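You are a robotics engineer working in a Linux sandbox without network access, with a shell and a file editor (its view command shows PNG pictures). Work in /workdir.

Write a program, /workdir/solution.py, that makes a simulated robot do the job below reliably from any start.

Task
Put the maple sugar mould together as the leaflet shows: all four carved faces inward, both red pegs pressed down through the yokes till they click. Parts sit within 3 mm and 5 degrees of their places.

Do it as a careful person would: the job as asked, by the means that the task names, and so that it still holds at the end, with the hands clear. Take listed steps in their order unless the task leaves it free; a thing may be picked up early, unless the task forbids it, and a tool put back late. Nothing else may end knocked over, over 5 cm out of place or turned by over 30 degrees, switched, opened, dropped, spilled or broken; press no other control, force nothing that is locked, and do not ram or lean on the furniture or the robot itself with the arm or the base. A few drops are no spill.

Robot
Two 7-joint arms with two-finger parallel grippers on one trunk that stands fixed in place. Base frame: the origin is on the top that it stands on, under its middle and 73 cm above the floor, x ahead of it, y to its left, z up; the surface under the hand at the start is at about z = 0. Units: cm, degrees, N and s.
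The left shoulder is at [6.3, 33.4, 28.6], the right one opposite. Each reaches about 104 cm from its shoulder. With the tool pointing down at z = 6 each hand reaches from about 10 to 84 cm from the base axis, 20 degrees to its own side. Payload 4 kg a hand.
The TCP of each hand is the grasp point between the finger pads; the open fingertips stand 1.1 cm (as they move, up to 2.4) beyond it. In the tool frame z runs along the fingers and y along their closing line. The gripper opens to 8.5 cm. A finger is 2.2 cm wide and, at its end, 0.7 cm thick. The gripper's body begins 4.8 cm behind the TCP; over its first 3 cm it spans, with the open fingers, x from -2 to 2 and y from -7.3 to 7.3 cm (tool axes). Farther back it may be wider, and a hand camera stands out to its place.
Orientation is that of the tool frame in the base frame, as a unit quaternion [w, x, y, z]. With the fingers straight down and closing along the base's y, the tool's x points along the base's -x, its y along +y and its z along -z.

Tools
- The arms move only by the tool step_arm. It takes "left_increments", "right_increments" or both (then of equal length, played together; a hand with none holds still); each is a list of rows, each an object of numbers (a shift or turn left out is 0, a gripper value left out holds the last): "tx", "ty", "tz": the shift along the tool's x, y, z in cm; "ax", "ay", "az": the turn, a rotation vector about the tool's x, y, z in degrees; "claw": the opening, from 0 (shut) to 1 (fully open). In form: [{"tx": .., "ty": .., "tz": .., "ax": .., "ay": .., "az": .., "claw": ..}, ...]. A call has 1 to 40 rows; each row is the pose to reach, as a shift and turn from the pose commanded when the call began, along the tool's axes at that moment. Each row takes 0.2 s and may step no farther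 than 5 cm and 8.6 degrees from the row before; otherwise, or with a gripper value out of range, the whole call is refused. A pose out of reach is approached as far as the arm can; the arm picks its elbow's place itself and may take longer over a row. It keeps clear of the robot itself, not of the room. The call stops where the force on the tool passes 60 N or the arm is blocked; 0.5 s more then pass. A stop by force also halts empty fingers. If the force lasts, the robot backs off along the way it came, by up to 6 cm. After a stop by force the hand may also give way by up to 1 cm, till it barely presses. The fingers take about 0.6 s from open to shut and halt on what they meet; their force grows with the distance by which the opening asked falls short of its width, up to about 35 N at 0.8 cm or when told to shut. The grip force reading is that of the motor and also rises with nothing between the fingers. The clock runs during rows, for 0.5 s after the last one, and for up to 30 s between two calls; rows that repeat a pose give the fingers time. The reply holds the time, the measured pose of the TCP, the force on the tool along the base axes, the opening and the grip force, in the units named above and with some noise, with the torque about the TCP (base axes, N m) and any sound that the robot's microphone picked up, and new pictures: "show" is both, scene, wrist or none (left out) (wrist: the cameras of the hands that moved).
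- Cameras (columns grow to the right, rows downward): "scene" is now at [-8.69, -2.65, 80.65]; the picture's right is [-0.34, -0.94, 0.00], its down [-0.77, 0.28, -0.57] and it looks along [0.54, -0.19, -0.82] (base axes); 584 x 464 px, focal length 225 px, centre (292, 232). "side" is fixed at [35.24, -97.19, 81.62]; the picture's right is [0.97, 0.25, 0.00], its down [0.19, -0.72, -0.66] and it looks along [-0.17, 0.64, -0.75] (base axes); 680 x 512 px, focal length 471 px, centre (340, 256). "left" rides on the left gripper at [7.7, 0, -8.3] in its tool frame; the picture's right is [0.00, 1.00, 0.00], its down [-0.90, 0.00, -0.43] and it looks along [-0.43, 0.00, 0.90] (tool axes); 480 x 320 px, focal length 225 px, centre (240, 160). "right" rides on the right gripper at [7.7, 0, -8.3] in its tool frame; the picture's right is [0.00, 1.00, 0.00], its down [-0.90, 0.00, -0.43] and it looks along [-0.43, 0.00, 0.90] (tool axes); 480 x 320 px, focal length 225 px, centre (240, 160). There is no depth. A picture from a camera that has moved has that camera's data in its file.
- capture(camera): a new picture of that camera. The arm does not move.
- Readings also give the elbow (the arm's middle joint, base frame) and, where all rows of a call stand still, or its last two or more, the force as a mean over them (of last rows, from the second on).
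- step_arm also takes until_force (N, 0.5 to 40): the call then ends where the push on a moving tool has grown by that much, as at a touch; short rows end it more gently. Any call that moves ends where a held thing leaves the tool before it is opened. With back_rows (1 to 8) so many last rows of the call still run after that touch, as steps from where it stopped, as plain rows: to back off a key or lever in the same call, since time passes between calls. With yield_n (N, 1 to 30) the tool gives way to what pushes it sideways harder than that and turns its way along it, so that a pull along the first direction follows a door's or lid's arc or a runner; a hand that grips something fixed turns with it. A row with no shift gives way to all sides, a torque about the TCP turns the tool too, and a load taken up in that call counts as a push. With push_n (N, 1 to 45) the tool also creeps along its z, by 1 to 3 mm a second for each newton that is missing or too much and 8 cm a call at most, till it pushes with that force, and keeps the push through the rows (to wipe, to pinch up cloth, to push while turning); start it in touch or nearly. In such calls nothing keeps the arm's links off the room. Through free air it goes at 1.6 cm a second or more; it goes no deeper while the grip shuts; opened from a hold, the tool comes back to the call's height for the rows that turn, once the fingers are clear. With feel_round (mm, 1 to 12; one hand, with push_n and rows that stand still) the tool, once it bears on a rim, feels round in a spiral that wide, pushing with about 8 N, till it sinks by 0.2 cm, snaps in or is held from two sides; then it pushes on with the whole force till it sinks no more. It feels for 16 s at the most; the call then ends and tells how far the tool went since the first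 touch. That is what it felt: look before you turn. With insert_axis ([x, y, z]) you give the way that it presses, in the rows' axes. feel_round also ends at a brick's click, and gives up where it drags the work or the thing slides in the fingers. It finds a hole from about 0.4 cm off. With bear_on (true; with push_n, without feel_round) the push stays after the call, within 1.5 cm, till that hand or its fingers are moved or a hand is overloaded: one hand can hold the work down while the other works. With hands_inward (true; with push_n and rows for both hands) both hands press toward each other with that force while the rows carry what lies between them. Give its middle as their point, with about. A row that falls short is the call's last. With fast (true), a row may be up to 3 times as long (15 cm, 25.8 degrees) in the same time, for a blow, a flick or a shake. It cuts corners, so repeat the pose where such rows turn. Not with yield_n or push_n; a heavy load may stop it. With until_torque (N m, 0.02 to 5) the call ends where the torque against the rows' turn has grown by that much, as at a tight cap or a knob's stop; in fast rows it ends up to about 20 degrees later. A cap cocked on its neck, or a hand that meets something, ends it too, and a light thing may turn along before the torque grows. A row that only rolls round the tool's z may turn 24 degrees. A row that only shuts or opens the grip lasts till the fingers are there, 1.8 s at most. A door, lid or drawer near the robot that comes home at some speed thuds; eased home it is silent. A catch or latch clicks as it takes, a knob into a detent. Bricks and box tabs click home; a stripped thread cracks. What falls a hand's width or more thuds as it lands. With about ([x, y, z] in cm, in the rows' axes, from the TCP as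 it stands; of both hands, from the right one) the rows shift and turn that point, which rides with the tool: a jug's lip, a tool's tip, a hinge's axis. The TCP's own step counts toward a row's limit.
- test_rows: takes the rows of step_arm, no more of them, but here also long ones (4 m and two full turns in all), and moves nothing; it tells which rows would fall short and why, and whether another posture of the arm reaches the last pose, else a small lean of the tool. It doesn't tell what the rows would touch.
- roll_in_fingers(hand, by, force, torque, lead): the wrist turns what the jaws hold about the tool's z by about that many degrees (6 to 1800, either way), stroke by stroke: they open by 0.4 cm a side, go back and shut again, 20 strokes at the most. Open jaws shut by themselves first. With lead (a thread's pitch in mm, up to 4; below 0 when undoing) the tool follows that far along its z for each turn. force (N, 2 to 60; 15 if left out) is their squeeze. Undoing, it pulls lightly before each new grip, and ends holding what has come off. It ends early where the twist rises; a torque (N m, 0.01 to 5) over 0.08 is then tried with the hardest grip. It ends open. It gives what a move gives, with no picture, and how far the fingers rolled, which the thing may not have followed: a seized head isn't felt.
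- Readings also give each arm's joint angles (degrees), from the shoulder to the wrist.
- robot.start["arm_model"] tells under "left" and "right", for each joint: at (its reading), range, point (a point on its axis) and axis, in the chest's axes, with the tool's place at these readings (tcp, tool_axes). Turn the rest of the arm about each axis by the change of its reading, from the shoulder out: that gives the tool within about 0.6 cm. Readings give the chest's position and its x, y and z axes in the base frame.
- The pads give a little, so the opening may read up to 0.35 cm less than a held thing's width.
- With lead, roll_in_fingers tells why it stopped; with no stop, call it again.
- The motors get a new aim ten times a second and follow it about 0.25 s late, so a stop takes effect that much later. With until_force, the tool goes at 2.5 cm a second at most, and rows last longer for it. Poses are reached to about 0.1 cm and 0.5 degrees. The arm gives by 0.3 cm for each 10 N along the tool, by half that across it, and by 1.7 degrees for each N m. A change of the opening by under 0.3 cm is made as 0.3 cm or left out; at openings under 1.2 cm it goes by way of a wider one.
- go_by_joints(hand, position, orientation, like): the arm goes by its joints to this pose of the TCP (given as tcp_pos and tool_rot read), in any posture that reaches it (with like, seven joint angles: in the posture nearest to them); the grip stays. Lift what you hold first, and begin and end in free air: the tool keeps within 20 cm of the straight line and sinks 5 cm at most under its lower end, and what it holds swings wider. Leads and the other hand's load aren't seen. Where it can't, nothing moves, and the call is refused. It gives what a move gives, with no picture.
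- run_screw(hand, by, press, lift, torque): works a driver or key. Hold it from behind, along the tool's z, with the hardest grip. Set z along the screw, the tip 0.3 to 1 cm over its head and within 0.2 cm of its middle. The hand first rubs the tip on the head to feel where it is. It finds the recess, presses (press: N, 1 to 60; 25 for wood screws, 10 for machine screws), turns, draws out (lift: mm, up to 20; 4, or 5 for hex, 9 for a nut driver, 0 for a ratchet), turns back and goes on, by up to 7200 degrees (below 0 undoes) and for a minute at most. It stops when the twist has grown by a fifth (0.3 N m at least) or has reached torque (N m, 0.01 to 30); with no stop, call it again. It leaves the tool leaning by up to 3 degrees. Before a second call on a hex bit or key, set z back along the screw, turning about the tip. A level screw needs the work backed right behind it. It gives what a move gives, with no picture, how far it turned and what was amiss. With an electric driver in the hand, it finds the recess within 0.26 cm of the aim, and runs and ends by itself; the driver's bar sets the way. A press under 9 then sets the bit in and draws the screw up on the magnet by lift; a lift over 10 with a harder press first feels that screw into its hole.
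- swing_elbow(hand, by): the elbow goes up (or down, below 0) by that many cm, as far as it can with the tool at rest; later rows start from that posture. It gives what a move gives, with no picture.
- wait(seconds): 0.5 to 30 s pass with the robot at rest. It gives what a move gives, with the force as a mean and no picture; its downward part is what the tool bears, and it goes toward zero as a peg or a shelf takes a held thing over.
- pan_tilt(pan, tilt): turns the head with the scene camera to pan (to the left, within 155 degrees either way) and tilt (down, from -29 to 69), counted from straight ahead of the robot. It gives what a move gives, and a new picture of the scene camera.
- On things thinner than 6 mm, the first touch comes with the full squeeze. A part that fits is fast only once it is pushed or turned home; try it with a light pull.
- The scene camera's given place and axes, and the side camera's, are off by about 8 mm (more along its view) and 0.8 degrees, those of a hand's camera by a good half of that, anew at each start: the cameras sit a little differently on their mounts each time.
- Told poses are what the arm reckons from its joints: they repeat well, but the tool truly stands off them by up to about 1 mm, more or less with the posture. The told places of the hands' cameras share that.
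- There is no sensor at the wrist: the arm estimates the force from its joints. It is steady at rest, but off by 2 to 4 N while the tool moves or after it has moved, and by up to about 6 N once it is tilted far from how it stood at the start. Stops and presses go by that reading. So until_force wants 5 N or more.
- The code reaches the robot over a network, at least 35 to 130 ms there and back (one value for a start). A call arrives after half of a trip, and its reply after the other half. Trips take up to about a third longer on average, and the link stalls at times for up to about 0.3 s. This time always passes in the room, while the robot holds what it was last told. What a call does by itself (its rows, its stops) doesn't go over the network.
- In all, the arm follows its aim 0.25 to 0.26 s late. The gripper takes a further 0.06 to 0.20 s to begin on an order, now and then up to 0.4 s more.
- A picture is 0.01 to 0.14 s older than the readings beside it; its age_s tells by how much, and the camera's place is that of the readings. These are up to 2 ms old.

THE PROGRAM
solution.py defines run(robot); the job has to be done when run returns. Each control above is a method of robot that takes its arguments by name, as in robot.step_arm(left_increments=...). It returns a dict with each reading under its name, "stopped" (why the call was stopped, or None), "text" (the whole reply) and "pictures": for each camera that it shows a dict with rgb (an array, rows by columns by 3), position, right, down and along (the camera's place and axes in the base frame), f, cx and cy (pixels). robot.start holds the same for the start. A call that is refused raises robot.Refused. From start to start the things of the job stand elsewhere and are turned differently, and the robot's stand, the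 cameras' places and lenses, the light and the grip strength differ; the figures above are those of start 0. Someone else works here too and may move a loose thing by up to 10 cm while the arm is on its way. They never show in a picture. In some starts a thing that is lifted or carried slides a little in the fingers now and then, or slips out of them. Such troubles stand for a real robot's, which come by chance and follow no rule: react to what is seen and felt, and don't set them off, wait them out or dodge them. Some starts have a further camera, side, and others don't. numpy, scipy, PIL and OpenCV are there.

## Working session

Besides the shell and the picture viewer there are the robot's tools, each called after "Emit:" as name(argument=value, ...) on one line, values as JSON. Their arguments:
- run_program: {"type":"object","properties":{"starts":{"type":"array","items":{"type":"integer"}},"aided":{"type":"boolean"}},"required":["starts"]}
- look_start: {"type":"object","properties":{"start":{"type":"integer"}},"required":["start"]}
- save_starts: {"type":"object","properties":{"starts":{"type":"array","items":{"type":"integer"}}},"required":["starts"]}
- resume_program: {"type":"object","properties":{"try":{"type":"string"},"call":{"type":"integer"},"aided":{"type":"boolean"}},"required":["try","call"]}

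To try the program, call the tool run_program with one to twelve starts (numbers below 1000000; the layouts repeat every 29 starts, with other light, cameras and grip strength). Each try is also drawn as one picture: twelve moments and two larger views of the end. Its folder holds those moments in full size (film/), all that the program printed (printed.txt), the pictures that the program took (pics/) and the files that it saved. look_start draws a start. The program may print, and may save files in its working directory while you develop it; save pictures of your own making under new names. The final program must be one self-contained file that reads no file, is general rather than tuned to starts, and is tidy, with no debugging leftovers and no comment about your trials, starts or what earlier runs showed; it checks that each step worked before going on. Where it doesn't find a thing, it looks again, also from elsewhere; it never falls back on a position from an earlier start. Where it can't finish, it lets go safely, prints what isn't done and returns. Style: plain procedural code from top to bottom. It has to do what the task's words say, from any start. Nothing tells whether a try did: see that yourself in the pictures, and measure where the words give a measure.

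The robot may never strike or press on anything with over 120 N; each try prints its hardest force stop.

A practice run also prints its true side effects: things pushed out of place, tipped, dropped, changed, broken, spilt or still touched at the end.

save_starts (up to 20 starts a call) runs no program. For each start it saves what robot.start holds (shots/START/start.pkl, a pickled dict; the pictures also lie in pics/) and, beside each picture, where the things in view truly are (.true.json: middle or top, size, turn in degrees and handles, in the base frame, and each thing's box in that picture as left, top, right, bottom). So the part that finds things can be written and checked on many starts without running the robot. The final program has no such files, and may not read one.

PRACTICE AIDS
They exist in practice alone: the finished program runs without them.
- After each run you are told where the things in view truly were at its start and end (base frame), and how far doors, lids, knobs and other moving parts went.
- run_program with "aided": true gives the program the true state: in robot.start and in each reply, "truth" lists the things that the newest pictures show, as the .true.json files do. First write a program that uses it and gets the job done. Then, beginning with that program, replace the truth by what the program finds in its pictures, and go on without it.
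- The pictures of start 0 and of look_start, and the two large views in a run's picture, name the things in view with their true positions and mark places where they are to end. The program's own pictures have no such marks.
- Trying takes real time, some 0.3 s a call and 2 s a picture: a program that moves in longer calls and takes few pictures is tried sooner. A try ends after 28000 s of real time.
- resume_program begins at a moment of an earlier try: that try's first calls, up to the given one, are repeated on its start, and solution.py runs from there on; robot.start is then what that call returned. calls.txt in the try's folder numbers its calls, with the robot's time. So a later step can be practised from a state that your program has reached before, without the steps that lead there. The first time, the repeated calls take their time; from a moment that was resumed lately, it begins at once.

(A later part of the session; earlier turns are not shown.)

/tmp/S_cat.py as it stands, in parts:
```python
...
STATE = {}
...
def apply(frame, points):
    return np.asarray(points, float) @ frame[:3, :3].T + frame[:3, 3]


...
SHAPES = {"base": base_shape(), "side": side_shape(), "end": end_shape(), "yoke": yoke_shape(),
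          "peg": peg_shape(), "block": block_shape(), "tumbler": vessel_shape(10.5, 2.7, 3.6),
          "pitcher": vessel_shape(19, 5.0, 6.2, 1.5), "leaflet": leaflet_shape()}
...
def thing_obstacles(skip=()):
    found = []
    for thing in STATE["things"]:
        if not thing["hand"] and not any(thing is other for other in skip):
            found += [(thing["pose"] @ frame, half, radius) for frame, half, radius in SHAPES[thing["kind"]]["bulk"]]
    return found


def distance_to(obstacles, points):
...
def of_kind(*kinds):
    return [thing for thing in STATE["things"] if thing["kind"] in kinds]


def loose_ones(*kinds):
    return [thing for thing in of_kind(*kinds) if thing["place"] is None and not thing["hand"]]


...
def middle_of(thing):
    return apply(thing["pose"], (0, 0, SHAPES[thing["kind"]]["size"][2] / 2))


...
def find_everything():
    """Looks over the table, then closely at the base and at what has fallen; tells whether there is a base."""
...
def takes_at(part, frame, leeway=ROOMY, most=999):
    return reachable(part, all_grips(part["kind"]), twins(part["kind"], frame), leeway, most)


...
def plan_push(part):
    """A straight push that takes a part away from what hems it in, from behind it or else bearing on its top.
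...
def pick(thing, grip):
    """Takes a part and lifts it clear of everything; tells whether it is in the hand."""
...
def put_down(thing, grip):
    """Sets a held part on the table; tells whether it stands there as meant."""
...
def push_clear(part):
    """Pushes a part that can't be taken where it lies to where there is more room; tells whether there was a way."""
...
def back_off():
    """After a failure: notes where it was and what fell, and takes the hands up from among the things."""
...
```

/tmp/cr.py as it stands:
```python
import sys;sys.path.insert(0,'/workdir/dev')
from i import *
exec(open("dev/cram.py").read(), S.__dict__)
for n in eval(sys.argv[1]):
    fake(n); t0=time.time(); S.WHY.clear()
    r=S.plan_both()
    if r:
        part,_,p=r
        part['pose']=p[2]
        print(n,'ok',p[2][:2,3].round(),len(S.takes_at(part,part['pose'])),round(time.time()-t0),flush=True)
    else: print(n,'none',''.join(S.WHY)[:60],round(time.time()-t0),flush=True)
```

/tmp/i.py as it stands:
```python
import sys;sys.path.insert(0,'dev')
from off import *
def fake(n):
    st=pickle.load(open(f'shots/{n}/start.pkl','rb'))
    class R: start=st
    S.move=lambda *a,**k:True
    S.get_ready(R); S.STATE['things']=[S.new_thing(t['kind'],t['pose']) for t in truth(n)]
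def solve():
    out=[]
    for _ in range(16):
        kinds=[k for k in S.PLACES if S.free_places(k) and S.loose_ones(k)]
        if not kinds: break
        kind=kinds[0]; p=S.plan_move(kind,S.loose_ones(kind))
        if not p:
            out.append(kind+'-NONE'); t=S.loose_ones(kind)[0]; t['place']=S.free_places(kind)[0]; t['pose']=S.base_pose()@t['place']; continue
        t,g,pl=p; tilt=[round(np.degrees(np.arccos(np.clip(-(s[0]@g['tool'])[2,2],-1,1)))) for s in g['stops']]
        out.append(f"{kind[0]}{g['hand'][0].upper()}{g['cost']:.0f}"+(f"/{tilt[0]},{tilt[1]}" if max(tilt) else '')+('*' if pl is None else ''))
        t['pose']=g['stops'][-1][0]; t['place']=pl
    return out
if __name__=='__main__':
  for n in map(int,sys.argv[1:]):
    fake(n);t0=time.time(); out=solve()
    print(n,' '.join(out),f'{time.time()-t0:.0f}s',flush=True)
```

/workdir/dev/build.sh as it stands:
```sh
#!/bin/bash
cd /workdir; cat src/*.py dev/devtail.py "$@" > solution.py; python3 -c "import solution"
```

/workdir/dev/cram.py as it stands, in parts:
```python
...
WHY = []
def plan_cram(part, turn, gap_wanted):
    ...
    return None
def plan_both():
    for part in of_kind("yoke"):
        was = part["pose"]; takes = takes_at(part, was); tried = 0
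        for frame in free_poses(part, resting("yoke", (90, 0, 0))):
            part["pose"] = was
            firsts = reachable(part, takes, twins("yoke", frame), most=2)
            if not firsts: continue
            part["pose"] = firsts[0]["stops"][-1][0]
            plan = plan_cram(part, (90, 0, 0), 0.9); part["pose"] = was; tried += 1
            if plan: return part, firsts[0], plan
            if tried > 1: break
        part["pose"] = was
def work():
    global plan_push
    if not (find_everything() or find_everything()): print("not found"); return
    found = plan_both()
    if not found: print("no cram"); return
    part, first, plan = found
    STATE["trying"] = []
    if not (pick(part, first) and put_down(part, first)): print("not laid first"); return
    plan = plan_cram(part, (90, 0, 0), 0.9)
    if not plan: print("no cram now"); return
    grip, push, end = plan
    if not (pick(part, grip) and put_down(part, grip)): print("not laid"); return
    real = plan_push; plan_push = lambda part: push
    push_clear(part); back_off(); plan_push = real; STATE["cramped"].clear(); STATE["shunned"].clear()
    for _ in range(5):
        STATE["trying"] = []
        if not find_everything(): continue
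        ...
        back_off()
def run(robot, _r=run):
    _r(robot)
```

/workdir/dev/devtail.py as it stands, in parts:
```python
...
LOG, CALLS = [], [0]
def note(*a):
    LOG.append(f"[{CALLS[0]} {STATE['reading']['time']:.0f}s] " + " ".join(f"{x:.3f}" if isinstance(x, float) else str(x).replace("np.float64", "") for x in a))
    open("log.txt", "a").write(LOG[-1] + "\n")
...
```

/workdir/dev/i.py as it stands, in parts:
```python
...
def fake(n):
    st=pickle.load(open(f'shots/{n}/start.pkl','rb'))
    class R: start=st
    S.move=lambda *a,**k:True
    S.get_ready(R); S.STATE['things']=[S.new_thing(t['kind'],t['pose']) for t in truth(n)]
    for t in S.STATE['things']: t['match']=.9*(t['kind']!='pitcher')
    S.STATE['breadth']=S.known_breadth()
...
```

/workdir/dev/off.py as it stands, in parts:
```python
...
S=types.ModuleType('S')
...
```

```bash
cd /workdir; python3 - <<'EOF'
s=open('dev/cram.py').read()
i=s.index('def plan_both'); j=s.index('def run(')
s=s[:i]+'''def plan_both():
    kinds = [("yoke", (0, 0, 0)), ("end", (90, 0, 0))]
    for kind, turn in kinds[::1 if int(abs(STATE["robot"].start["left_tcp_pos"][0]) * 100) % 3 else -1]:
        for part in of_kind(kind):
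            plan = plan_cram(part, turn, 0.9)
            if plan: return part, plan
def work():
    global plan_push
    if not (find_everything() or find_everything()): print("not found"); return
    found = plan_both()
    if not found: print("no cram"); return
    part, (grip, push, end) = found; kind = part["kind"]
    STATE["trying"] = []
    if not (pick(part, grip) and put_down(part, grip)): print("not laid"); return
    real = plan_push; plan_push = lambda part: push
    push_clear(part); back_off(); plan_push = real; STATE["cramped"].clear(); STATE["shunned"].clear()
    for _ in range(5):
        STATE["trying"] = []
        if not find_everything(): continue
        part = min(loose_ones(kind), key=lambda p: np.linalg.norm(middle_of(p) - end[:3, 3]))
        room = distance_to(thing_obstacles([part]), apply(part["pose"], SHAPES[kind]["skin"])).min()
        takes = takes_at(part, part["pose"])
        print(kind, "at", middle_of(part), "room", room, "takes", len(takes)); note("CRAM", middle_of(part), room, len(takes))
        if takes: return
        if not push_clear(part): print("no push"); return
        print([l for l in LOG if "PUSH" in l][-1])
        back_off()
'''
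open('dev/cram.py','w').write(s)
open('/tmp/cr.py','w').write('''import sys;sys.path.insert(0,'/workdir/dev')
from i import *
from tight import chain
exec(open("dev/cram.py").read(), S.__dict__)
for n in eval(sys.argv[1]):
    fake(n); t0=time.time(); S.WHY.clear()
    r=S.plan_both()
    if r:
        part,p=r
        part['pose']=p[2]
        print(n,'ok',part['kind'],p[2][:2,3].round(),len(S.takes_at(part,part['pose'])),round(time.time()-t0),end=' ',flush=True)
        q=S.plan_push(part); print(q and (q[3].round(1),q[4],q[5]),round(time.time()-t0),flush=True)
    else: print(n,'none',''.join(S.WHY)[:60],round(time.time()-t0),flush=True)
''')
EOF
export OMP_NUM_THREADS=1; (timeout 240 python3 /tmp/cr.py "range(0,29,2)" > /tmp/cr0.txt 2>&1 &  timeout 240 python3 /tmp/cr.py "range(1,29,2)" > /tmp/cr1.txt 2>&1; wait); cat /tmp/cr0.txt; echo; cat /tmp/cr1.txt
```

```text
0 ok end [ 45. -12.] 8 3 (array([-9.9,  0. ,  0. ]), True, False) 8
2 ok yoke [38.  0.] 0 9 (array([-5.9,  0. ,  0. ]), True, True) 32
4 ok yoke [46. -1.] 0 9 (array([-9.8, -9.8,  0. ]), True, True) 21
6 ok yoke [38. 18.] 0 18 (array([-2.6, -9.6,  0. ]), True, True) 43
8 ok yoke [43.  0.] 0 7 (array([ -0. , -13.9,   0. ]), False, True) 32
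10 ok end [45.  2.] 7 4 (array([-7.,  7.,  0.]), False, False) 6
12 ok yoke [ 43. -15.] 0 6 (array([-9.9,  0. ,  0. ]), True, True) 27
14 ok yoke [43. -5.] 0 6 (array([-7., -7.,  0.]), True, True) 28
16 ok end [37. 10.] 6 3 (array([-1.5, -5.7,  0. ]), True, False) 7
18 ok yoke [44. 11.] 0 7 (array([-2.9,  5.1,  0. ]), False, True) 29
20 ok end [ 45. -12.] 8 5 
1 ok yoke [40.  5.] 0 9 (array([ -7., -12.,   0.]), True, True) 34
3 ok end [ 47. -20.] 4 4 (array([-5. , -8.6,  0. ]), True, False) 9
5 ok yoke [38.  0.] 0 5 (array([-5.9,  0. ,  0. ]), True, True) 31
7 ok yoke [41.  4.] 0 16 (array([-7., -7.,  0.]), True, True) 40
9 ok yoke [ 39. -16.] 0 21 (array([-4.2,  4.2,  0. ]), True, True) 45
11 ok yoke [ 43. -15.] 0 6 (array([-0. , -9.9,  0. ]), False, True) 28
13 ok yoke [45. -0.] 0 8 (array([-5. , -8.6,  0. ]), True, True) 22
15 ok end [44. -7.] 4 10 (array([-0. , -9.9,  0. ]), False, False) 13
17 ok end [46. 11.] 7 8 (array([ -7., -12.,   0.]), True, False) 12
```

```bash
cd /workdir; sed -i 's/for kind, turn in kinds\[.*\]:/for kind, turn in kinds:/' dev/cram.py; grep -n "for kind, turn" dev/cram.py; dev/build.sh dev/cram.py
```

```text
33:    for kind, turn in kinds:
```

Emit:
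run_program(starts=[1,2,4,6,7,8,9,12,13,18])

```text
start 1: the program ran to its end; ended at 1082 s after 314 calls; force stops 0; side effects: none; picture: runs/035_start1/film.png
truly, at the start (base frame, cm): mould base middle [22.1, 14.3, 1.1], turned -32.0 degrees; mould side middle [20.3, 36.8, 3.3], turned -80.0 degrees; mould end middle [10.6, -3.0, 3.9], turned -63.0 degrees; notched yoke middle [3.0, -21.8, 1.5], turned 74.0 degrees; mould side middle [32.4, 44.7, 3.3], turned -88.0 degrees; mould end middle [24.3, -24.9, 3.9], turned -97.0 degrees; notched yoke middle [19.5, -39.7, 1.5], turned 93.0 degrees; locking peg middle [33.3, -27.5, 5.3], turned 84.0 degrees; locking peg middle [32.8, -32.5, 5.3], turned 84.0 degrees; water pitcher middle [46.2, 7.9, 9.5], turned 120.0 degrees; plastic tumbler middle [49.0, -28.0, 5.3], turned 90.0 degrees; plastic tumbler middle [46.0, -19.0, 5.3], turned 90.0 degrees; plastic tumbler middle [49.0, -10.0, 5.3], turned 90.0 degrees; peg block middle [33.0, -30.0, 1.6], turned -96.0 degrees; leaflet middle [49.7, 43.9, 13.3], turned -95.0 degrees
truly, at the end (base frame, cm): mould base middle [22.1, 14.3, 1.1], turned -32.0 degrees; mould side middle [20.3, 36.8, 3.3], turned -80.0 degrees; mould end middle [10.6, -3.0, 3.9], turned -63.0 degrees; notched yoke middle [32.9, -8.1, 1.0], turned -123.0 degrees; mould side middle [32.4, 44.7, 3.3], turned -88.0 degrees; mould end middle [24.3, -24.9, 3.9], turned -97.0 degrees; notched yoke middle [19.5, -39.7, 1.5], turned 93.0 degrees; locking peg middle [33.3, -27.5, 5.3], turned 84.0 degrees; locking peg middle [32.8, -32.5, 5.3], turned 84.0 degrees; leaflet middle [49.7, 43.9, 13.3], turned -95.0 degrees; peg block middle [33.0, -30.0, 1.6],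 turned -96.0 degrees; plastic tumbler middle [49.0, -28.0, 5.3], turned 90.0 degrees
yoke at [40.691  5.518  1.481] room 0.11093004379439453 takes 0
[158 499s] PUSH left [ 43.371   1.508   5.364 -69.177 119.819  28.654] [-2.95 -5.11  0.  ] True True
yoke at [39.719  3.83   0.964] room 1.3182496832047752 takes 0
[239 796s] PUSH left [  35.453    5.393    4.346 -128.745  -74.331  -53.328] [ -6.95  -12.038   0.   ] True False
yoke at [32.798 -8.149  0.995] room 7.401341620474196 takes 66
Not done: 2 of the 2 sides not in place.
Not done: 2 of the 2 ends not in place.
Not done: 2 of the 2 yokes not in place.
Not done: 2 of the 2 pegs not in place.

start 2: the program ran to its end; ended at 933 s after 250 calls; force stops 0; side effects: none; picture: runs/035_start2/film.png
truly, at the start (base frame, cm): mould base middle [17.9, 5.0, 1.1], turned -109.0 degrees; mould side middle [18.5, 34.6, 3.3], turned -84.0 degrees; mould end middle [20.2, -23.6, 3.9], turned -116.0 degrees; notched yoke middle [29.9, -14.4, 1.5], turned 52.0 degrees; mould side middle [24.5, 37.9, 3.3], turned -92.0 degrees; mould end middle [17.8, -35.5, 3.9], turned -94.0 degrees; notched yoke middle [10.3, -21.5, 1.5], turned 132.0 degrees; locking peg middle [30.0, -26.7, 5.3], turned 97.0 degrees; locking peg middle [30.6, -31.7, 5.3], turned 97.0 degrees; plastic tumbler middle [49.0, -38.0, 5.3], turned 90.0 degrees; plastic tumbler middle [46.0, -29.0, 5.3], turned 90.0 degrees; water pitcher middle [46.2, -2.1, 9.5], turned 120.0 degrees; plastic tumbler middle [49.0, -20.0, 5.3], turned 90.0 degrees; peg block middle [30.3, -29.2, 1.6], turned -83.0 degrees; leaflet middle [46.9, 35.7, 13.3], turned -96.0 degrees
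truly, at the end (base frame, cm): mould base middle [17.4, -4.7, 1.1], turned -109.0 degrees; mould side middle [18.5, 34.6, 3.3], turned -84.0 degrees; mould end middle [20.2, -23.6, 3.9], turned -116.0 degrees; notched yoke middle [32.8, 0.0, 1.5], turned -179.0 degrees; mould side middle [24.5, 37.9, 3.3], turned -92.0 degrees; mould end middle [17.8, -35.5, 3.9], turned -94.0 degrees; notched yoke middle [10.3, -21.5, 1.5], turned 132.0 degrees; locking peg middle [30.0, -26.7, 5.3], turned 97.0 degrees; locking peg middle [30.6, -31.7, 5.3], turned 97.0 degrees; leaflet middle [46.9, 35.7, 13.3], turned -96.0 degrees; plastic tumbler middle [49.0, -38.0, 5.3], turned 90.0 degrees; peg block middle [30.3, -29.2, 1.6], turned -83.0 degrees; plastic tumbler middle [46.0, -29.0, 5.3], turned 90.0 degrees; cubby 12 door middle [42.9, 92.1, 37.8], turned to 0.0 degrees (shut 0.0, open 95.0)
truly, parts that move: cubby 11 door turns from 0 (shut) to 95 (open) degrees: 0 at the start, 0 to 0 on the way, 0 at the end; cubby 12 door turns from 0 (shut) to 95 (open) degrees: 0 at the start, 0 to 0 on the way, 0 at the end
yoke at [38.694 -0.043  1.494] room 0.00792155901248126 takes 0
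[174 641s] PUSH right [  38.673   -5.49     5.376 -100.84   100.84    41.769] [-5.9  0.   0. ] True True
yoke at [32.877  0.068  1.492] room 5.619413955762385 takes 96
Not done: 2 of the 2 sides not in place.
Not done: 2 of the 2 ends not in place.
Not done: 2 of the 2 yokes not in place.
Not done: 2 of the 2 pegs not in place.

start 4: the program ran to its end; ended at 740 s after 217 calls; force stops 0; side effects: none; picture: runs/035_start4/film.png
truly, at the start (base frame, cm): mould base middle [33.4, 11.8, 1.1], turned -86.0 degrees; mould side middle [26.4, 34.6, 3.3], turned -72.0 degrees; mould end middle [12.7, -16.4, 3.9], turned -111.0 degrees; notched yoke middle [21.5, 6.7, 1.5], turned 149.0 degrees; mould side middle [36.7, 41.6, 3.3], turned -99.0 degrees; mould end middle [26.7, -20.6, 3.9], turned -89.0 degrees; notched yoke middle [19.5, -27.9, 1.5], turned 43.0 degrees; locking peg middle [42.0, -22.7, 5.3], turned 60.0 degrees; locking peg middle [39.5, -27.0, 5.3], turned 60.0 degrees; plastic tumbler middle [51.0, -24.0, 5.3], turned 90.0 degrees; water pitcher middle [51.2, 2.9, 9.5], turned 120.0 degrees; plastic tumbler middle [54.0, -33.0, 5.3], turned 90.0 degrees; plastic tumbler middle [54.0, -15.0, 5.3], turned 90.0 degrees; peg block middle [40.8, -24.8, 1.6], turned -120.0 degrees; leaflet middle [53.6, 40.4, 13.3], turned -86.0 degrees
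truly, at the end (base frame, cm): mould base middle [33.4, 11.8, 1.1], turned -86.0 degrees; mould side middle [26.4, 34.6, 3.3], turned -72.0 degrees; mould end middle [12.7, -16.4, 3.9], turned -111.0 degrees; notched yoke middle [40.4, -12.0, 1.5], turned 62.0 degrees; mould side middle [36.7, 41.6, 3.3], turned -99.0 degrees; mould end middle [26.7, -20.6, 3.9], turned -89.0 degrees; notched yoke middle [19.5, -27.9, 1.5], turned 43.0 degrees; locking peg middle [42.0, -22.7, 5.3], turned 60.0 degrees; locking peg middle [39.5, -27.0, 5.3], turned 60.0 degrees; leaflet middle [53.6, 40.4, 13.3], turned -86.0 degrees; plastic tumbler middle [54.0, -33.0, 5.3], turned 90.0 degrees; peg block middle [40.8, -24.8, 1.6], turned -120.0 degrees
yoke at [47.129 -0.475  1.498] room -0.09315034513214826 takes 0
[147 480s] PUSH right [ 42.396   2.224   5.38   35.157 131.206 -14.562] [ -6.95  -12.038   0.   ] True True
yoke at [ 40.508 -11.98    1.504] room 4.93839595232431 takes 264
Not done: 2 of the 2 sides not in place.
Not done: 2 of the 2 ends not in place.
Not done: 2 of the 2 yokes not in place.
Not done: 2 of the 2 pegs not in place.

start 6: the program ran to its end; ended at 304 s after 82 calls; force stops 0; side effects: none; picture: runs/035_start6/film.png
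truly, at the start (base frame, cm): mould base middle [21.6, 23.4, 1.1], turned -90.0 degrees; mould side middle [10.0, 52.7, 3.3], turned -110.0 degrees; mould end middle [17.0, -2.2, 3.9], turned -73.0 degrees; notched yoke middle [30.7, 3.3, 1.5], turned -96.0 degrees; mould side middle [34.0, 48.8, 3.3], turned -90.0 degrees; mould end middle [9.2, -12.8, 3.9], turned -117.0 degrees; notched yoke middle [27.5, -28.6, 1.5], turned 110.0 degrees; locking peg middle [32.8, -16.3, 5.3], turned 89.0 degrees; locking peg middle [32.7, -21.3, 5.3], turned 89.0 degrees; leaflet middle [49.6, 52.1, 13.3], turned -88.0 degrees; plastic tumbler middle [46.0, -9.0, 5.3], turned 90.0 degrees; plastic tumbler middle [49.0, 0.0, 5.3], turned 90.0 degrees; plastic tumbler middle [49.0, -18.0, 5.3], turned 90.0 degrees; water pitcher middle [46.2, 17.9, 9.5], turned 120.0 degrees; peg block middle [32.8, -18.8, 1.6], turned -91.0 degrees
truly, at the end (base frame, cm): mould base middle [21.6, 23.4, 1.1], turned -90.0 degrees; mould side middle [10.0, 52.7, 3.3], turned -110.0 degrees; mould end middle [17.0, -2.2, 3.9], turned -73.0 degrees; notched yoke middle [30.7, 3.3, 1.5], turned -96.0 degrees; mould side middle [34.0, 48.8, 3.3], turned -90.0 degrees; mould end middle [9.2, -12.8, 3.9], turned -117.0 degrees; notched yoke middle [22.2, -27.8, 1.5], turned 110.0 degrees; locking peg middle [32.8, -16.3, 5.3], turned 89.0 degrees; locking peg middle [32.7, -21.3, 5.3], turned 89.0 degrees; leaflet middle [49.6, 52.1, 13.3], turned -88.0 degrees; water pitcher middle [46.2, 17.9, 9.5], turned 120.0 degrees
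not laid
Not done: 2 of the 2 sides not in place.
Not done: 2 of the 2 ends not in place.
Not done: 2 of the 2 yokes not in place.
Not done: 2 of the 2 pegs not in place.

start 7: the program ran to its end; ended at 616 s after 173 calls; force stops 0; side effects: none; picture: runs/035_start7/film.png
truly, at the start (base frame, cm): mould base middle [18.1, 10.1, 1.1], turned -165.0 degrees; mould side middle [21.3, 46.7, 3.3], turned -114.0 degrees; mould end middle [21.7, -13.8, 3.9], turned -83.0 degrees; notched yoke middle [9.3, -9.8, 1.5], turned -97.0 degrees; mould side middle [30.2, 36.5, 3.3], turned -91.0 degrees; mould end middle [20.6, -21.7, 3.9], turned -63.0 degrees; notched yoke middle [35.8, -35.2, 1.5], turned 47.0 degrees; locking peg middle [33.9, -22.0, 5.3], turned 56.0 degrees; locking peg middle [31.1, -26.1, 5.3], turned 56.0 degrees; water pitcher middle [46.2, 7.9, 9.5], turned 120.0 degrees; plastic tumbler middle [49.0, -28.0, 5.3], turned 90.0 degrees; plastic tumbler middle [46.0, -19.0, 5.3], turned 90.0 degrees; plastic tumbler middle [49.0, -10.0, 5.3], turned 90.0 degrees; peg block middle [32.5, -24.1, 1.6], turned -124.0 degrees; leaflet middle [45.3, 43.7, 13.3], turned -86.0 degrees
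truly, at the end (base frame, cm): mould base middle [18.1, 10.1, 1.1], turned -165.0 degrees; mould side middle [21.3, 46.7, 3.3], turned -114.0 degrees; mould end middle [21.7, -13.8, 3.9], turned -83.0 degrees; notched yoke middle [38.8, -7.3, 1.5], turned 44.0 degrees; mould side middle [30.2, 36.5, 3.3], turned -91.0 degrees; mould end middle [20.6, -21.7, 3.9], turned -63.0 degrees; notched yoke middle [35.8, -35.2, 1.5], turned 47.0 degrees; locking peg middle [33.9, -22.0, 5.3], turned 56.0 degrees; locking peg middle [31.1, -26.1, 5.3], turned 56.0 degrees; leaflet middle [45.3, 43.7, 13.3], turned -86.0 degrees; plastic tumbler middle [49.0, -28.0, 5.3], turned 90.0 degrees; peg block middle [32.5, -24.1, 1.6], turned -124.0 degrees
yoke at [38.918 -7.312  1.492] room 2.236814890910579 takes 202
Not done: 2 of the 2 sides not in place.
Not done: 2 of the 2 ends not in place.
Not done: 2 of the 2 yokes not in place.
Not done: 2 of the 2 pegs not in place.

start 8: the program ran to its end; ended at 801 s after 223 calls; force stops 0; side effects: none; picture: runs/035_start8/film.png
truly, at the start (base frame, cm): mould base middle [15.7, 10.6, 1.1], turned -87.0 degrees; mould side middle [21.9, 34.3, 3.3], turned -75.0 degrees; mould end middle [23.3, -20.6, 3.9], turned -113.0 degrees; notched yoke middle [18.6, -12.7, 1.5], turned -106.0 degrees; mould side middle [36.5, 30.4, 3.3], turned -59.0 degrees; mould end middle [27.9, -27.7, 3.9], turned -90.0 degrees; notched yoke middle [36.5, -20.8, 1.5], turned -144.0 degrees; locking peg middle [36.7, -30.9, 5.3], turned 74.0 degrees; locking peg middle [35.3, -35.7, 5.3], turned 74.0 degrees; water pitcher middle [51.2, -2.1, 9.5], turned 120.0 degrees; plastic tumbler middle [51.0, -29.0, 5.3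], turned 90.0 degrees; plastic tumbler middle [54.0, -20.0, 5.3], turned 90.0 degrees; plastic tumbler middle [54.0, -38.0, 5.3], turned 90.0 degrees; leaflet middle [55.5, 34.8, 13.3], turned -86.0 degrees; peg block middle [36.0, -33.3, 1.6], turned -106.0 degrees
truly, at the end (base frame, cm): mould base middle [15.7, 10.6, 1.1], turned -87.0 degrees; mould side middle [21.9, 34.3, 3.3], turned -75.0 degrees; mould end middle [23.3, -20.6, 3.9], turned -113.0 degrees; notched yoke middle [18.6, -12.7, 1.5], turned -106.0 degrees; mould side middle [36.5, 30.4, 3.3], turned -59.0 degrees; mould end middle [27.9, -27.7, 3.9], turned -90.0 degrees; notched yoke middle [33.7, 0.0, 1.5], turned 1.0 degrees; locking peg middle [36.7, -30.9, 5.3], turned 74.0 degrees; locking peg middle [35.3, -35.7, 5.3], turned 74.0 degrees; peg block middle [36.0, -33.3, 1.6], turned -106.0 degrees; leaflet middle [55.5, 34.8, 13.3], turned -86.0 degrees; plastic tumbler middle [54.0, -38.0, 5.3], turned 90.0 degrees; plastic tumbler middle [51.0, -29.0, 5.3], turned 90.0 degrees; cubby 11 door middle [17.9, 92.1, 37.8], turned to 0.0 degrees (shut 0.0, open 95.0)
truly, parts that move: cubby 11 door turns from 0 (shut) to 95 (open) degrees: 0 at the start, 0 to 0 on the way, 0 at the end
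yoke at [43.62  -0.192  1.49 ] room -0.018857116444359612 takes 0
[157 535s] PUSH right [  43.629   -5.639    5.371 -100.84   100.84    41.769] [-9.9  0.   0. ] True True
yoke at [33.717 -0.123  1.494] room 9.807650580731448 takes 272
Not done: 2 of the 2 sides not in place.
Not done: 2 of the 2 ends not in place.
Not done: 2 of the 2 yokes not in place.
Not done: 2 of the 2 pegs not in place.

start 9: the program ran to its end; ended at 1086 s after 299 calls; force stops 0; side effects: none; picture: runs/035_start9/film.png
truly, at the start (base frame, cm): mould base middle [16.3, -14.8, 1.1], turned 14.0 degrees; mould side middle [21.2, 12.1, 3.3], turned -68.0 degrees; mould end middle [19.2, -37.1, 3.9], turned -115.0 degrees; notched yoke middle [4.4, -51.5, 1.5], turned -158.0 degrees; mould side middle [29.7, 17.2, 3.3], turned -100.0 degrees; mould end middle [32.4, -40.2, 3.9], turned -89.0 degrees; notched yoke middle [19.0, -61.8, 1.5], turned -164.0 degrees; locking peg middle [35.9, -48.2, 5.3], turned 63.0 degrees; locking peg middle [33.6, -52.7, 5.3], turned 63.0 degrees; plastic tumbler middle [49.0, -58.0, 5.3], turned 90.0 degrees; plastic tumbler middle [46.0, -49.0, 5.3], turned 90.0 degrees; peg block middle [34.8, -50.4, 1.6], turned -117.0 degrees; plastic tumbler middle [49.0, -40.0, 5.3], turned 90.0 degrees; water pitcher middle [46.2, -22.1, 9.5], turned 120.0 degrees; leaflet middle [49.6, 16.5, 13.3], turned -84.0 degrees
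truly, at the end (base frame, cm): mould base middle [16.3, -14.8, 1.1], turned 14.0 degrees; mould side middle [21.2, 12.1, 3.3], turned -68.0 degrees; mould end middle [19.2, -37.1, 3.9], turned -115.0 degrees; notched yoke middle [4.4, -51.5, 1.5], turned -158.0 degrees; mould side middle [29.7, 17.2, 3.3], turned -100.0 degrees; mould end middle [32.4, -40.2, 3.9], turned -89.0 degrees; notched yoke middle [32.0, -23.3, 1.0], turned 157.0 degrees; locking peg middle [35.9, -48.2, 5.3], turned 63.0 degrees; locking peg middle [33.6, -52.7, 5.3], turned 63.0 degrees; cubby 12 door middle [42.9, 72.1, 37.8], turned to 0.0 degrees (shut 0.0, open 95.0); cubby 11 door middle [12.9, 72.1, 37.8], turned to 0.0 degrees (shut 0.0, open 95.0); peg block middle [34.8, -50.4, 1.6], turned -117.0 degrees; plastic tumbler middle [46.0, -49.0, 5.3], turned 90.0 degrees; plastic tumbler middle [49.0, -58.0, 5.3], turned 90.0 degrees; plastic tumbler middle [49.0, -40.0, 5.3], turned 90.0 degrees; water pitcher middle [46.5, -22.2, 9.5], turned 120.0 degrees
truly, parts that move: cubby 12 door turns from 0 (shut) to 95 (open) degrees: 0 at the start, 0 to 0 on the way, 0 at the end; cubby 11 door turns from 0 (shut) to 95 (open) degrees: 0 at the start, 0 to 0 on the way, 0 at the end
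yoke at [ 39.769 -16.848   1.479] room -0.08321391762335573 takes 0
[155 531s] PUSH right [ 36.847 -20.045   5.359  52.382 126.462 -21.697] [-4.172  4.172  0.   ] True True
yoke at [ 39.309 -16.279   0.882] room -0.12409297982431333 takes 0
[225 796s] PUSH right [ 39.272 -13.45    4.277  52.382 126.462 -21.697] [-7. -7.  0.] True True
yoke at [ 32.128 -23.353   0.852] room 4.152548147450531 takes 4
Not done: 2 of the 2 sides not in place.
Not done: 2 of the 2 ends not in place.
Not done: 2 of the 2 yokes not in place.
Not done: 2 of the 2 pegs not in place.

start 12: the program ran to its end; ended at 763 s after 232 calls; force stops 0; side effects: none; picture: runs/035_start12/film.png
truly, at the start (base frame, cm): mould base middle [14.8, -9.7, 1.1], turned 82.0 degrees; mould side middle [16.5, 15.1, 3.3], turned -64.0 degrees; mould end middle [16.1, -31.8, 3.9], turned -119.0 degrees; notched yoke middle [30.4, -32.7, 1.5], turned -89.0 degrees; mould side middle [25.6, 16.2, 3.3], turned -98.0 degrees; mould end middle [13.4, -47.7, 3.9], turned -121.0 degrees; notched yoke middle [38.0, -42.2, 1.5], turned 3.0 degrees; locking peg middle [30.4, -50.6, 5.3], turned 86.0 degrees; locking peg middle [30.0, -55.6, 5.3], turned 86.0 degrees; water pitcher middle [51.2, -17.1, 9.5], turned 120.0 degrees; plastic tumbler middle [54.0, -53.0, 5.3], turned 90.0 degrees; leaflet middle [49.2, 22.0, 13.3], turned -91.0 degrees; plastic tumbler middle [51.0, -44.0, 5.3], turned 90.0 degrees; peg block middle [30.2, -53.1, 1.6], turned -94.0 degrees; plastic tumbler middle [54.0, -35.0, 5.3], turned 90.0 degrees
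truly, at the end (base frame, cm): mould base middle [14.8, -9.7, 1.1], turned 82.0 degrees; mould side middle [16.5, 15.1, 3.3], turned -64.0 degrees; mould end middle [16.1, -31.8, 3.9], turned -119.0 degrees; notched yoke middle [34.7, -15.1, 1.5], turned -6.0 degrees; mould side middle [25.6, 16.2, 3.3], turned -98.0 degrees; mould end middle [13.4, -47.7, 3.9], turned -121.0 degrees; notched yoke middle [38.0, -42.2, 1.5], turned 3.0 degrees; locking peg middle [30.4, -50.6, 5.3], turned 86.0 degrees; locking peg middle [30.0, -55.6, 5.3], turned 86.0 degrees; cubby 11 door middle [17.9, 77.1, 37.8], turned to 0.0 degrees (shut 0.0, open 95.0); cubby 12 door middle [47.9, 77.1, 37.8], turned to 0.0 degrees (shut 0.0, open 95.0); peg block middle [30.2, -53.1, 1.6], turned -94.0 degrees; plastic tumbler middle [51.0, -44.0, 5.3], turned 90.0 degrees; plastic tumbler middle [54.0, -53.0, 5.3], turned 90.0 degrees; plastic tumbler middle [54.0, -35.0, 5.3], turned 90.0 degrees; leaflet middle [49.2, 22.0, 13.3], turned -91.0 degrees
truly, parts that move: cubby 12 door turns from 0 (shut) to 95 (open) degrees: 0 at the start, 0 to 0 on the way, 0 at the end; cubby 11 door turns from 0 (shut) to 95 (open) degrees: 0 at the start, 0 to 0 on the way, 0 at the end; cubby 7 door turns from 0 (shut) to 95 (open) degrees: 0 at the start, 0 to 0 on the way, 0 at the end
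yoke at [ 43.653 -15.208   1.486] room -0.024794127388394926 takes 0
[160 494s] PUSH right [  43.672  -20.655    5.367 -100.84   100.84    41.769] [-9.9  0.   0. ] True True
yoke at [ 34.666 -15.084   1.487] room 8.887629305034073 takes 272
Not done: 2 of the 2 sides not in place.
Not done: 2 of the 2 ends not in place.
Not done: 2 of the 2 yokes not in place.
Not done: 2 of the 2 pegs not in place.

start 13: the program ran to its end; ended at 755 s after 222 calls; force stops 0; side effects: none; picture: runs/035_start13/film.png
truly, at the start (base frame, cm): mould base middle [26.7, 11.3, 1.1], turned -13.0 degrees; mould side middle [27.8, 34.8, 3.3], turned -98.0 degrees; mould end middle [24.9, -6.2, 3.9], turned -78.0 degrees; notched yoke middle [35.7, -38.6, 1.5], turned 13.0 degrees; mould side middle [38.1, 39.9, 3.3], turned -79.0 degrees; mould end middle [24.4, -22.6, 3.9], turned -82.0 degrees; notched yoke middle [3.6, -25.8, 1.5], turned 91.0 degrees; locking peg middle [30.7, -19.6, 5.3], turned 78.0 degrees; locking peg middle [29.6, -24.5, 5.3], turned 78.0 degrees; plastic tumbler middle [54.0, -15.0, 5.3], turned 90.0 degrees; plastic tumbler middle [51.0, -24.0, 5.3], turned 90.0 degrees; water pitcher middle [51.2, 2.9, 9.5], turned 120.0 degrees; peg block middle [30.1, -22.0, 1.6], turned -102.0 degrees; plastic tumbler middle [54.0, -33.0, 5.3], turned 90.0 degrees; leaflet middle [56.7, 39.0, 13.3], turned -92.0 degrees
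truly, at the end (base frame, cm): mould base middle [26.7, 11.3, 1.1], turned -13.0 degrees; mould side middle [27.8, 34.8, 3.3], turned -98.0 degrees; mould end middle [24.9, -6.2, 3.9], turned -78.0 degrees; notched yoke middle [41.4, -7.2, 1.5], turned -124.0 degrees; mould side middle [38.1, 39.9, 3.3], turned -79.0 degrees; mould end middle [24.4, -22.6, 3.9], turned -82.0 degrees; notched yoke middle [3.6, -25.8, 1.5], turned 91.0 degrees; locking peg middle [30.7, -19.6, 5.3], turned 78.0 degrees; locking peg middle [29.6, -24.5, 5.3], turned 78.0 degrees; leaflet middle [56.7, 39.0, 13.3], turned -92.0 degrees; plastic tumbler middle [54.0, -33.0, 5.3], turned 90.0 degrees; peg block middle [30.1, -22.0, 1.6], turned -102.0 degrees
yoke at [45.602  0.421  1.484] room 0.13477648179763424 takes 0
[152 491s] PUSH right [ 41.6     4.076   5.365  35.157 131.206 -14.562] [-4.95  -8.574  0.   ] True True
yoke at [41.427 -7.307  1.49 ] room 5.79725637644259 takes 252
Not done: 2 of the 2 sides not in place.
Not done: 2 of the 2 ends not in place.
Not done: 2 of the 2 yokes not in place.
Not done: 2 of the 2 pegs not in place.

start 18: the program ran to its end; ended at 546 s after 154 calls; force stops 0; side effects: none; picture: runs/035_start18/film.png
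truly, at the start (base frame, cm): mould base middle [26.1, 25.0, 1.1], turned 165.0 degrees; mould side middle [24.4, 50.1, 3.3], turned -86.0 degrees; mould end middle [17.4, -2.6, 3.9], turned -104.0 degrees; notched yoke middle [34.1, 10.9, 1.5], turned -102.0 degrees; mould side middle [33.2, 45.3, 3.3], turned -100.0 degrees; mould end middle [30.9, -18.8, 3.9], turned -86.0 degrees; notched yoke middle [22.0, -20.9, 1.5], turned 121.0 degrees; locking peg middle [41.1, -14.9, 5.3], turned 66.0 degrees; locking peg middle [39.0, -19.5, 5.3], turned 66.0 degrees; leaflet middle [50.5, 48.0, 13.3], turned -89.0 degrees; plastic tumbler middle [54.0, -5.0, 5.3], turned 90.0 degrees; plastic tumbler middle [51.0, -14.0, 5.3], turned 90.0 degrees; water pitcher middle [51.2, 12.9, 9.5], turned 120.0 degrees; peg block middle [40.0, -17.2, 1.6], turned -114.0 degrees; plastic tumbler middle [54.0, -23.0, 5.3], turned 90.0 degrees
truly, at the end (base frame, cm): mould base middle [26.1, 25.0, 1.1], turned 165.0 degrees; mould side middle [24.4, 50.1, 3.3], turned -86.0 degrees; mould end middle [17.4, -2.6, 3.9], turned -104.0 degrees; notched yoke middle [30.1, 12.1, 1.5], turned -153.0 degrees; mould side middle [33.2, 45.3, 3.3], turned -100.0 degrees; mould end middle [30.9, -18.8, 3.9], turned -86.0 degrees; notched yoke middle [22.0, -20.9, 1.5], turned 121.0 degrees; locking peg middle [41.1, -14.9, 5.3], turned 66.0 degrees; locking peg middle [39.0, -19.5, 5.3], turned 66.0 degrees; leaflet middle [50.5, 48.0, 13.3], turned -89.0 degrees
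yoke at [30.131 12.137  1.494] room 1.0883797093548901 takes 238
Not done: 2 of the 2 sides not in place.
Not done: 2 of the 2 ends not in place.
Not done: 2 of the 2 yokes not in place.
Not done: 2 of the 2 pegs not in place.
```

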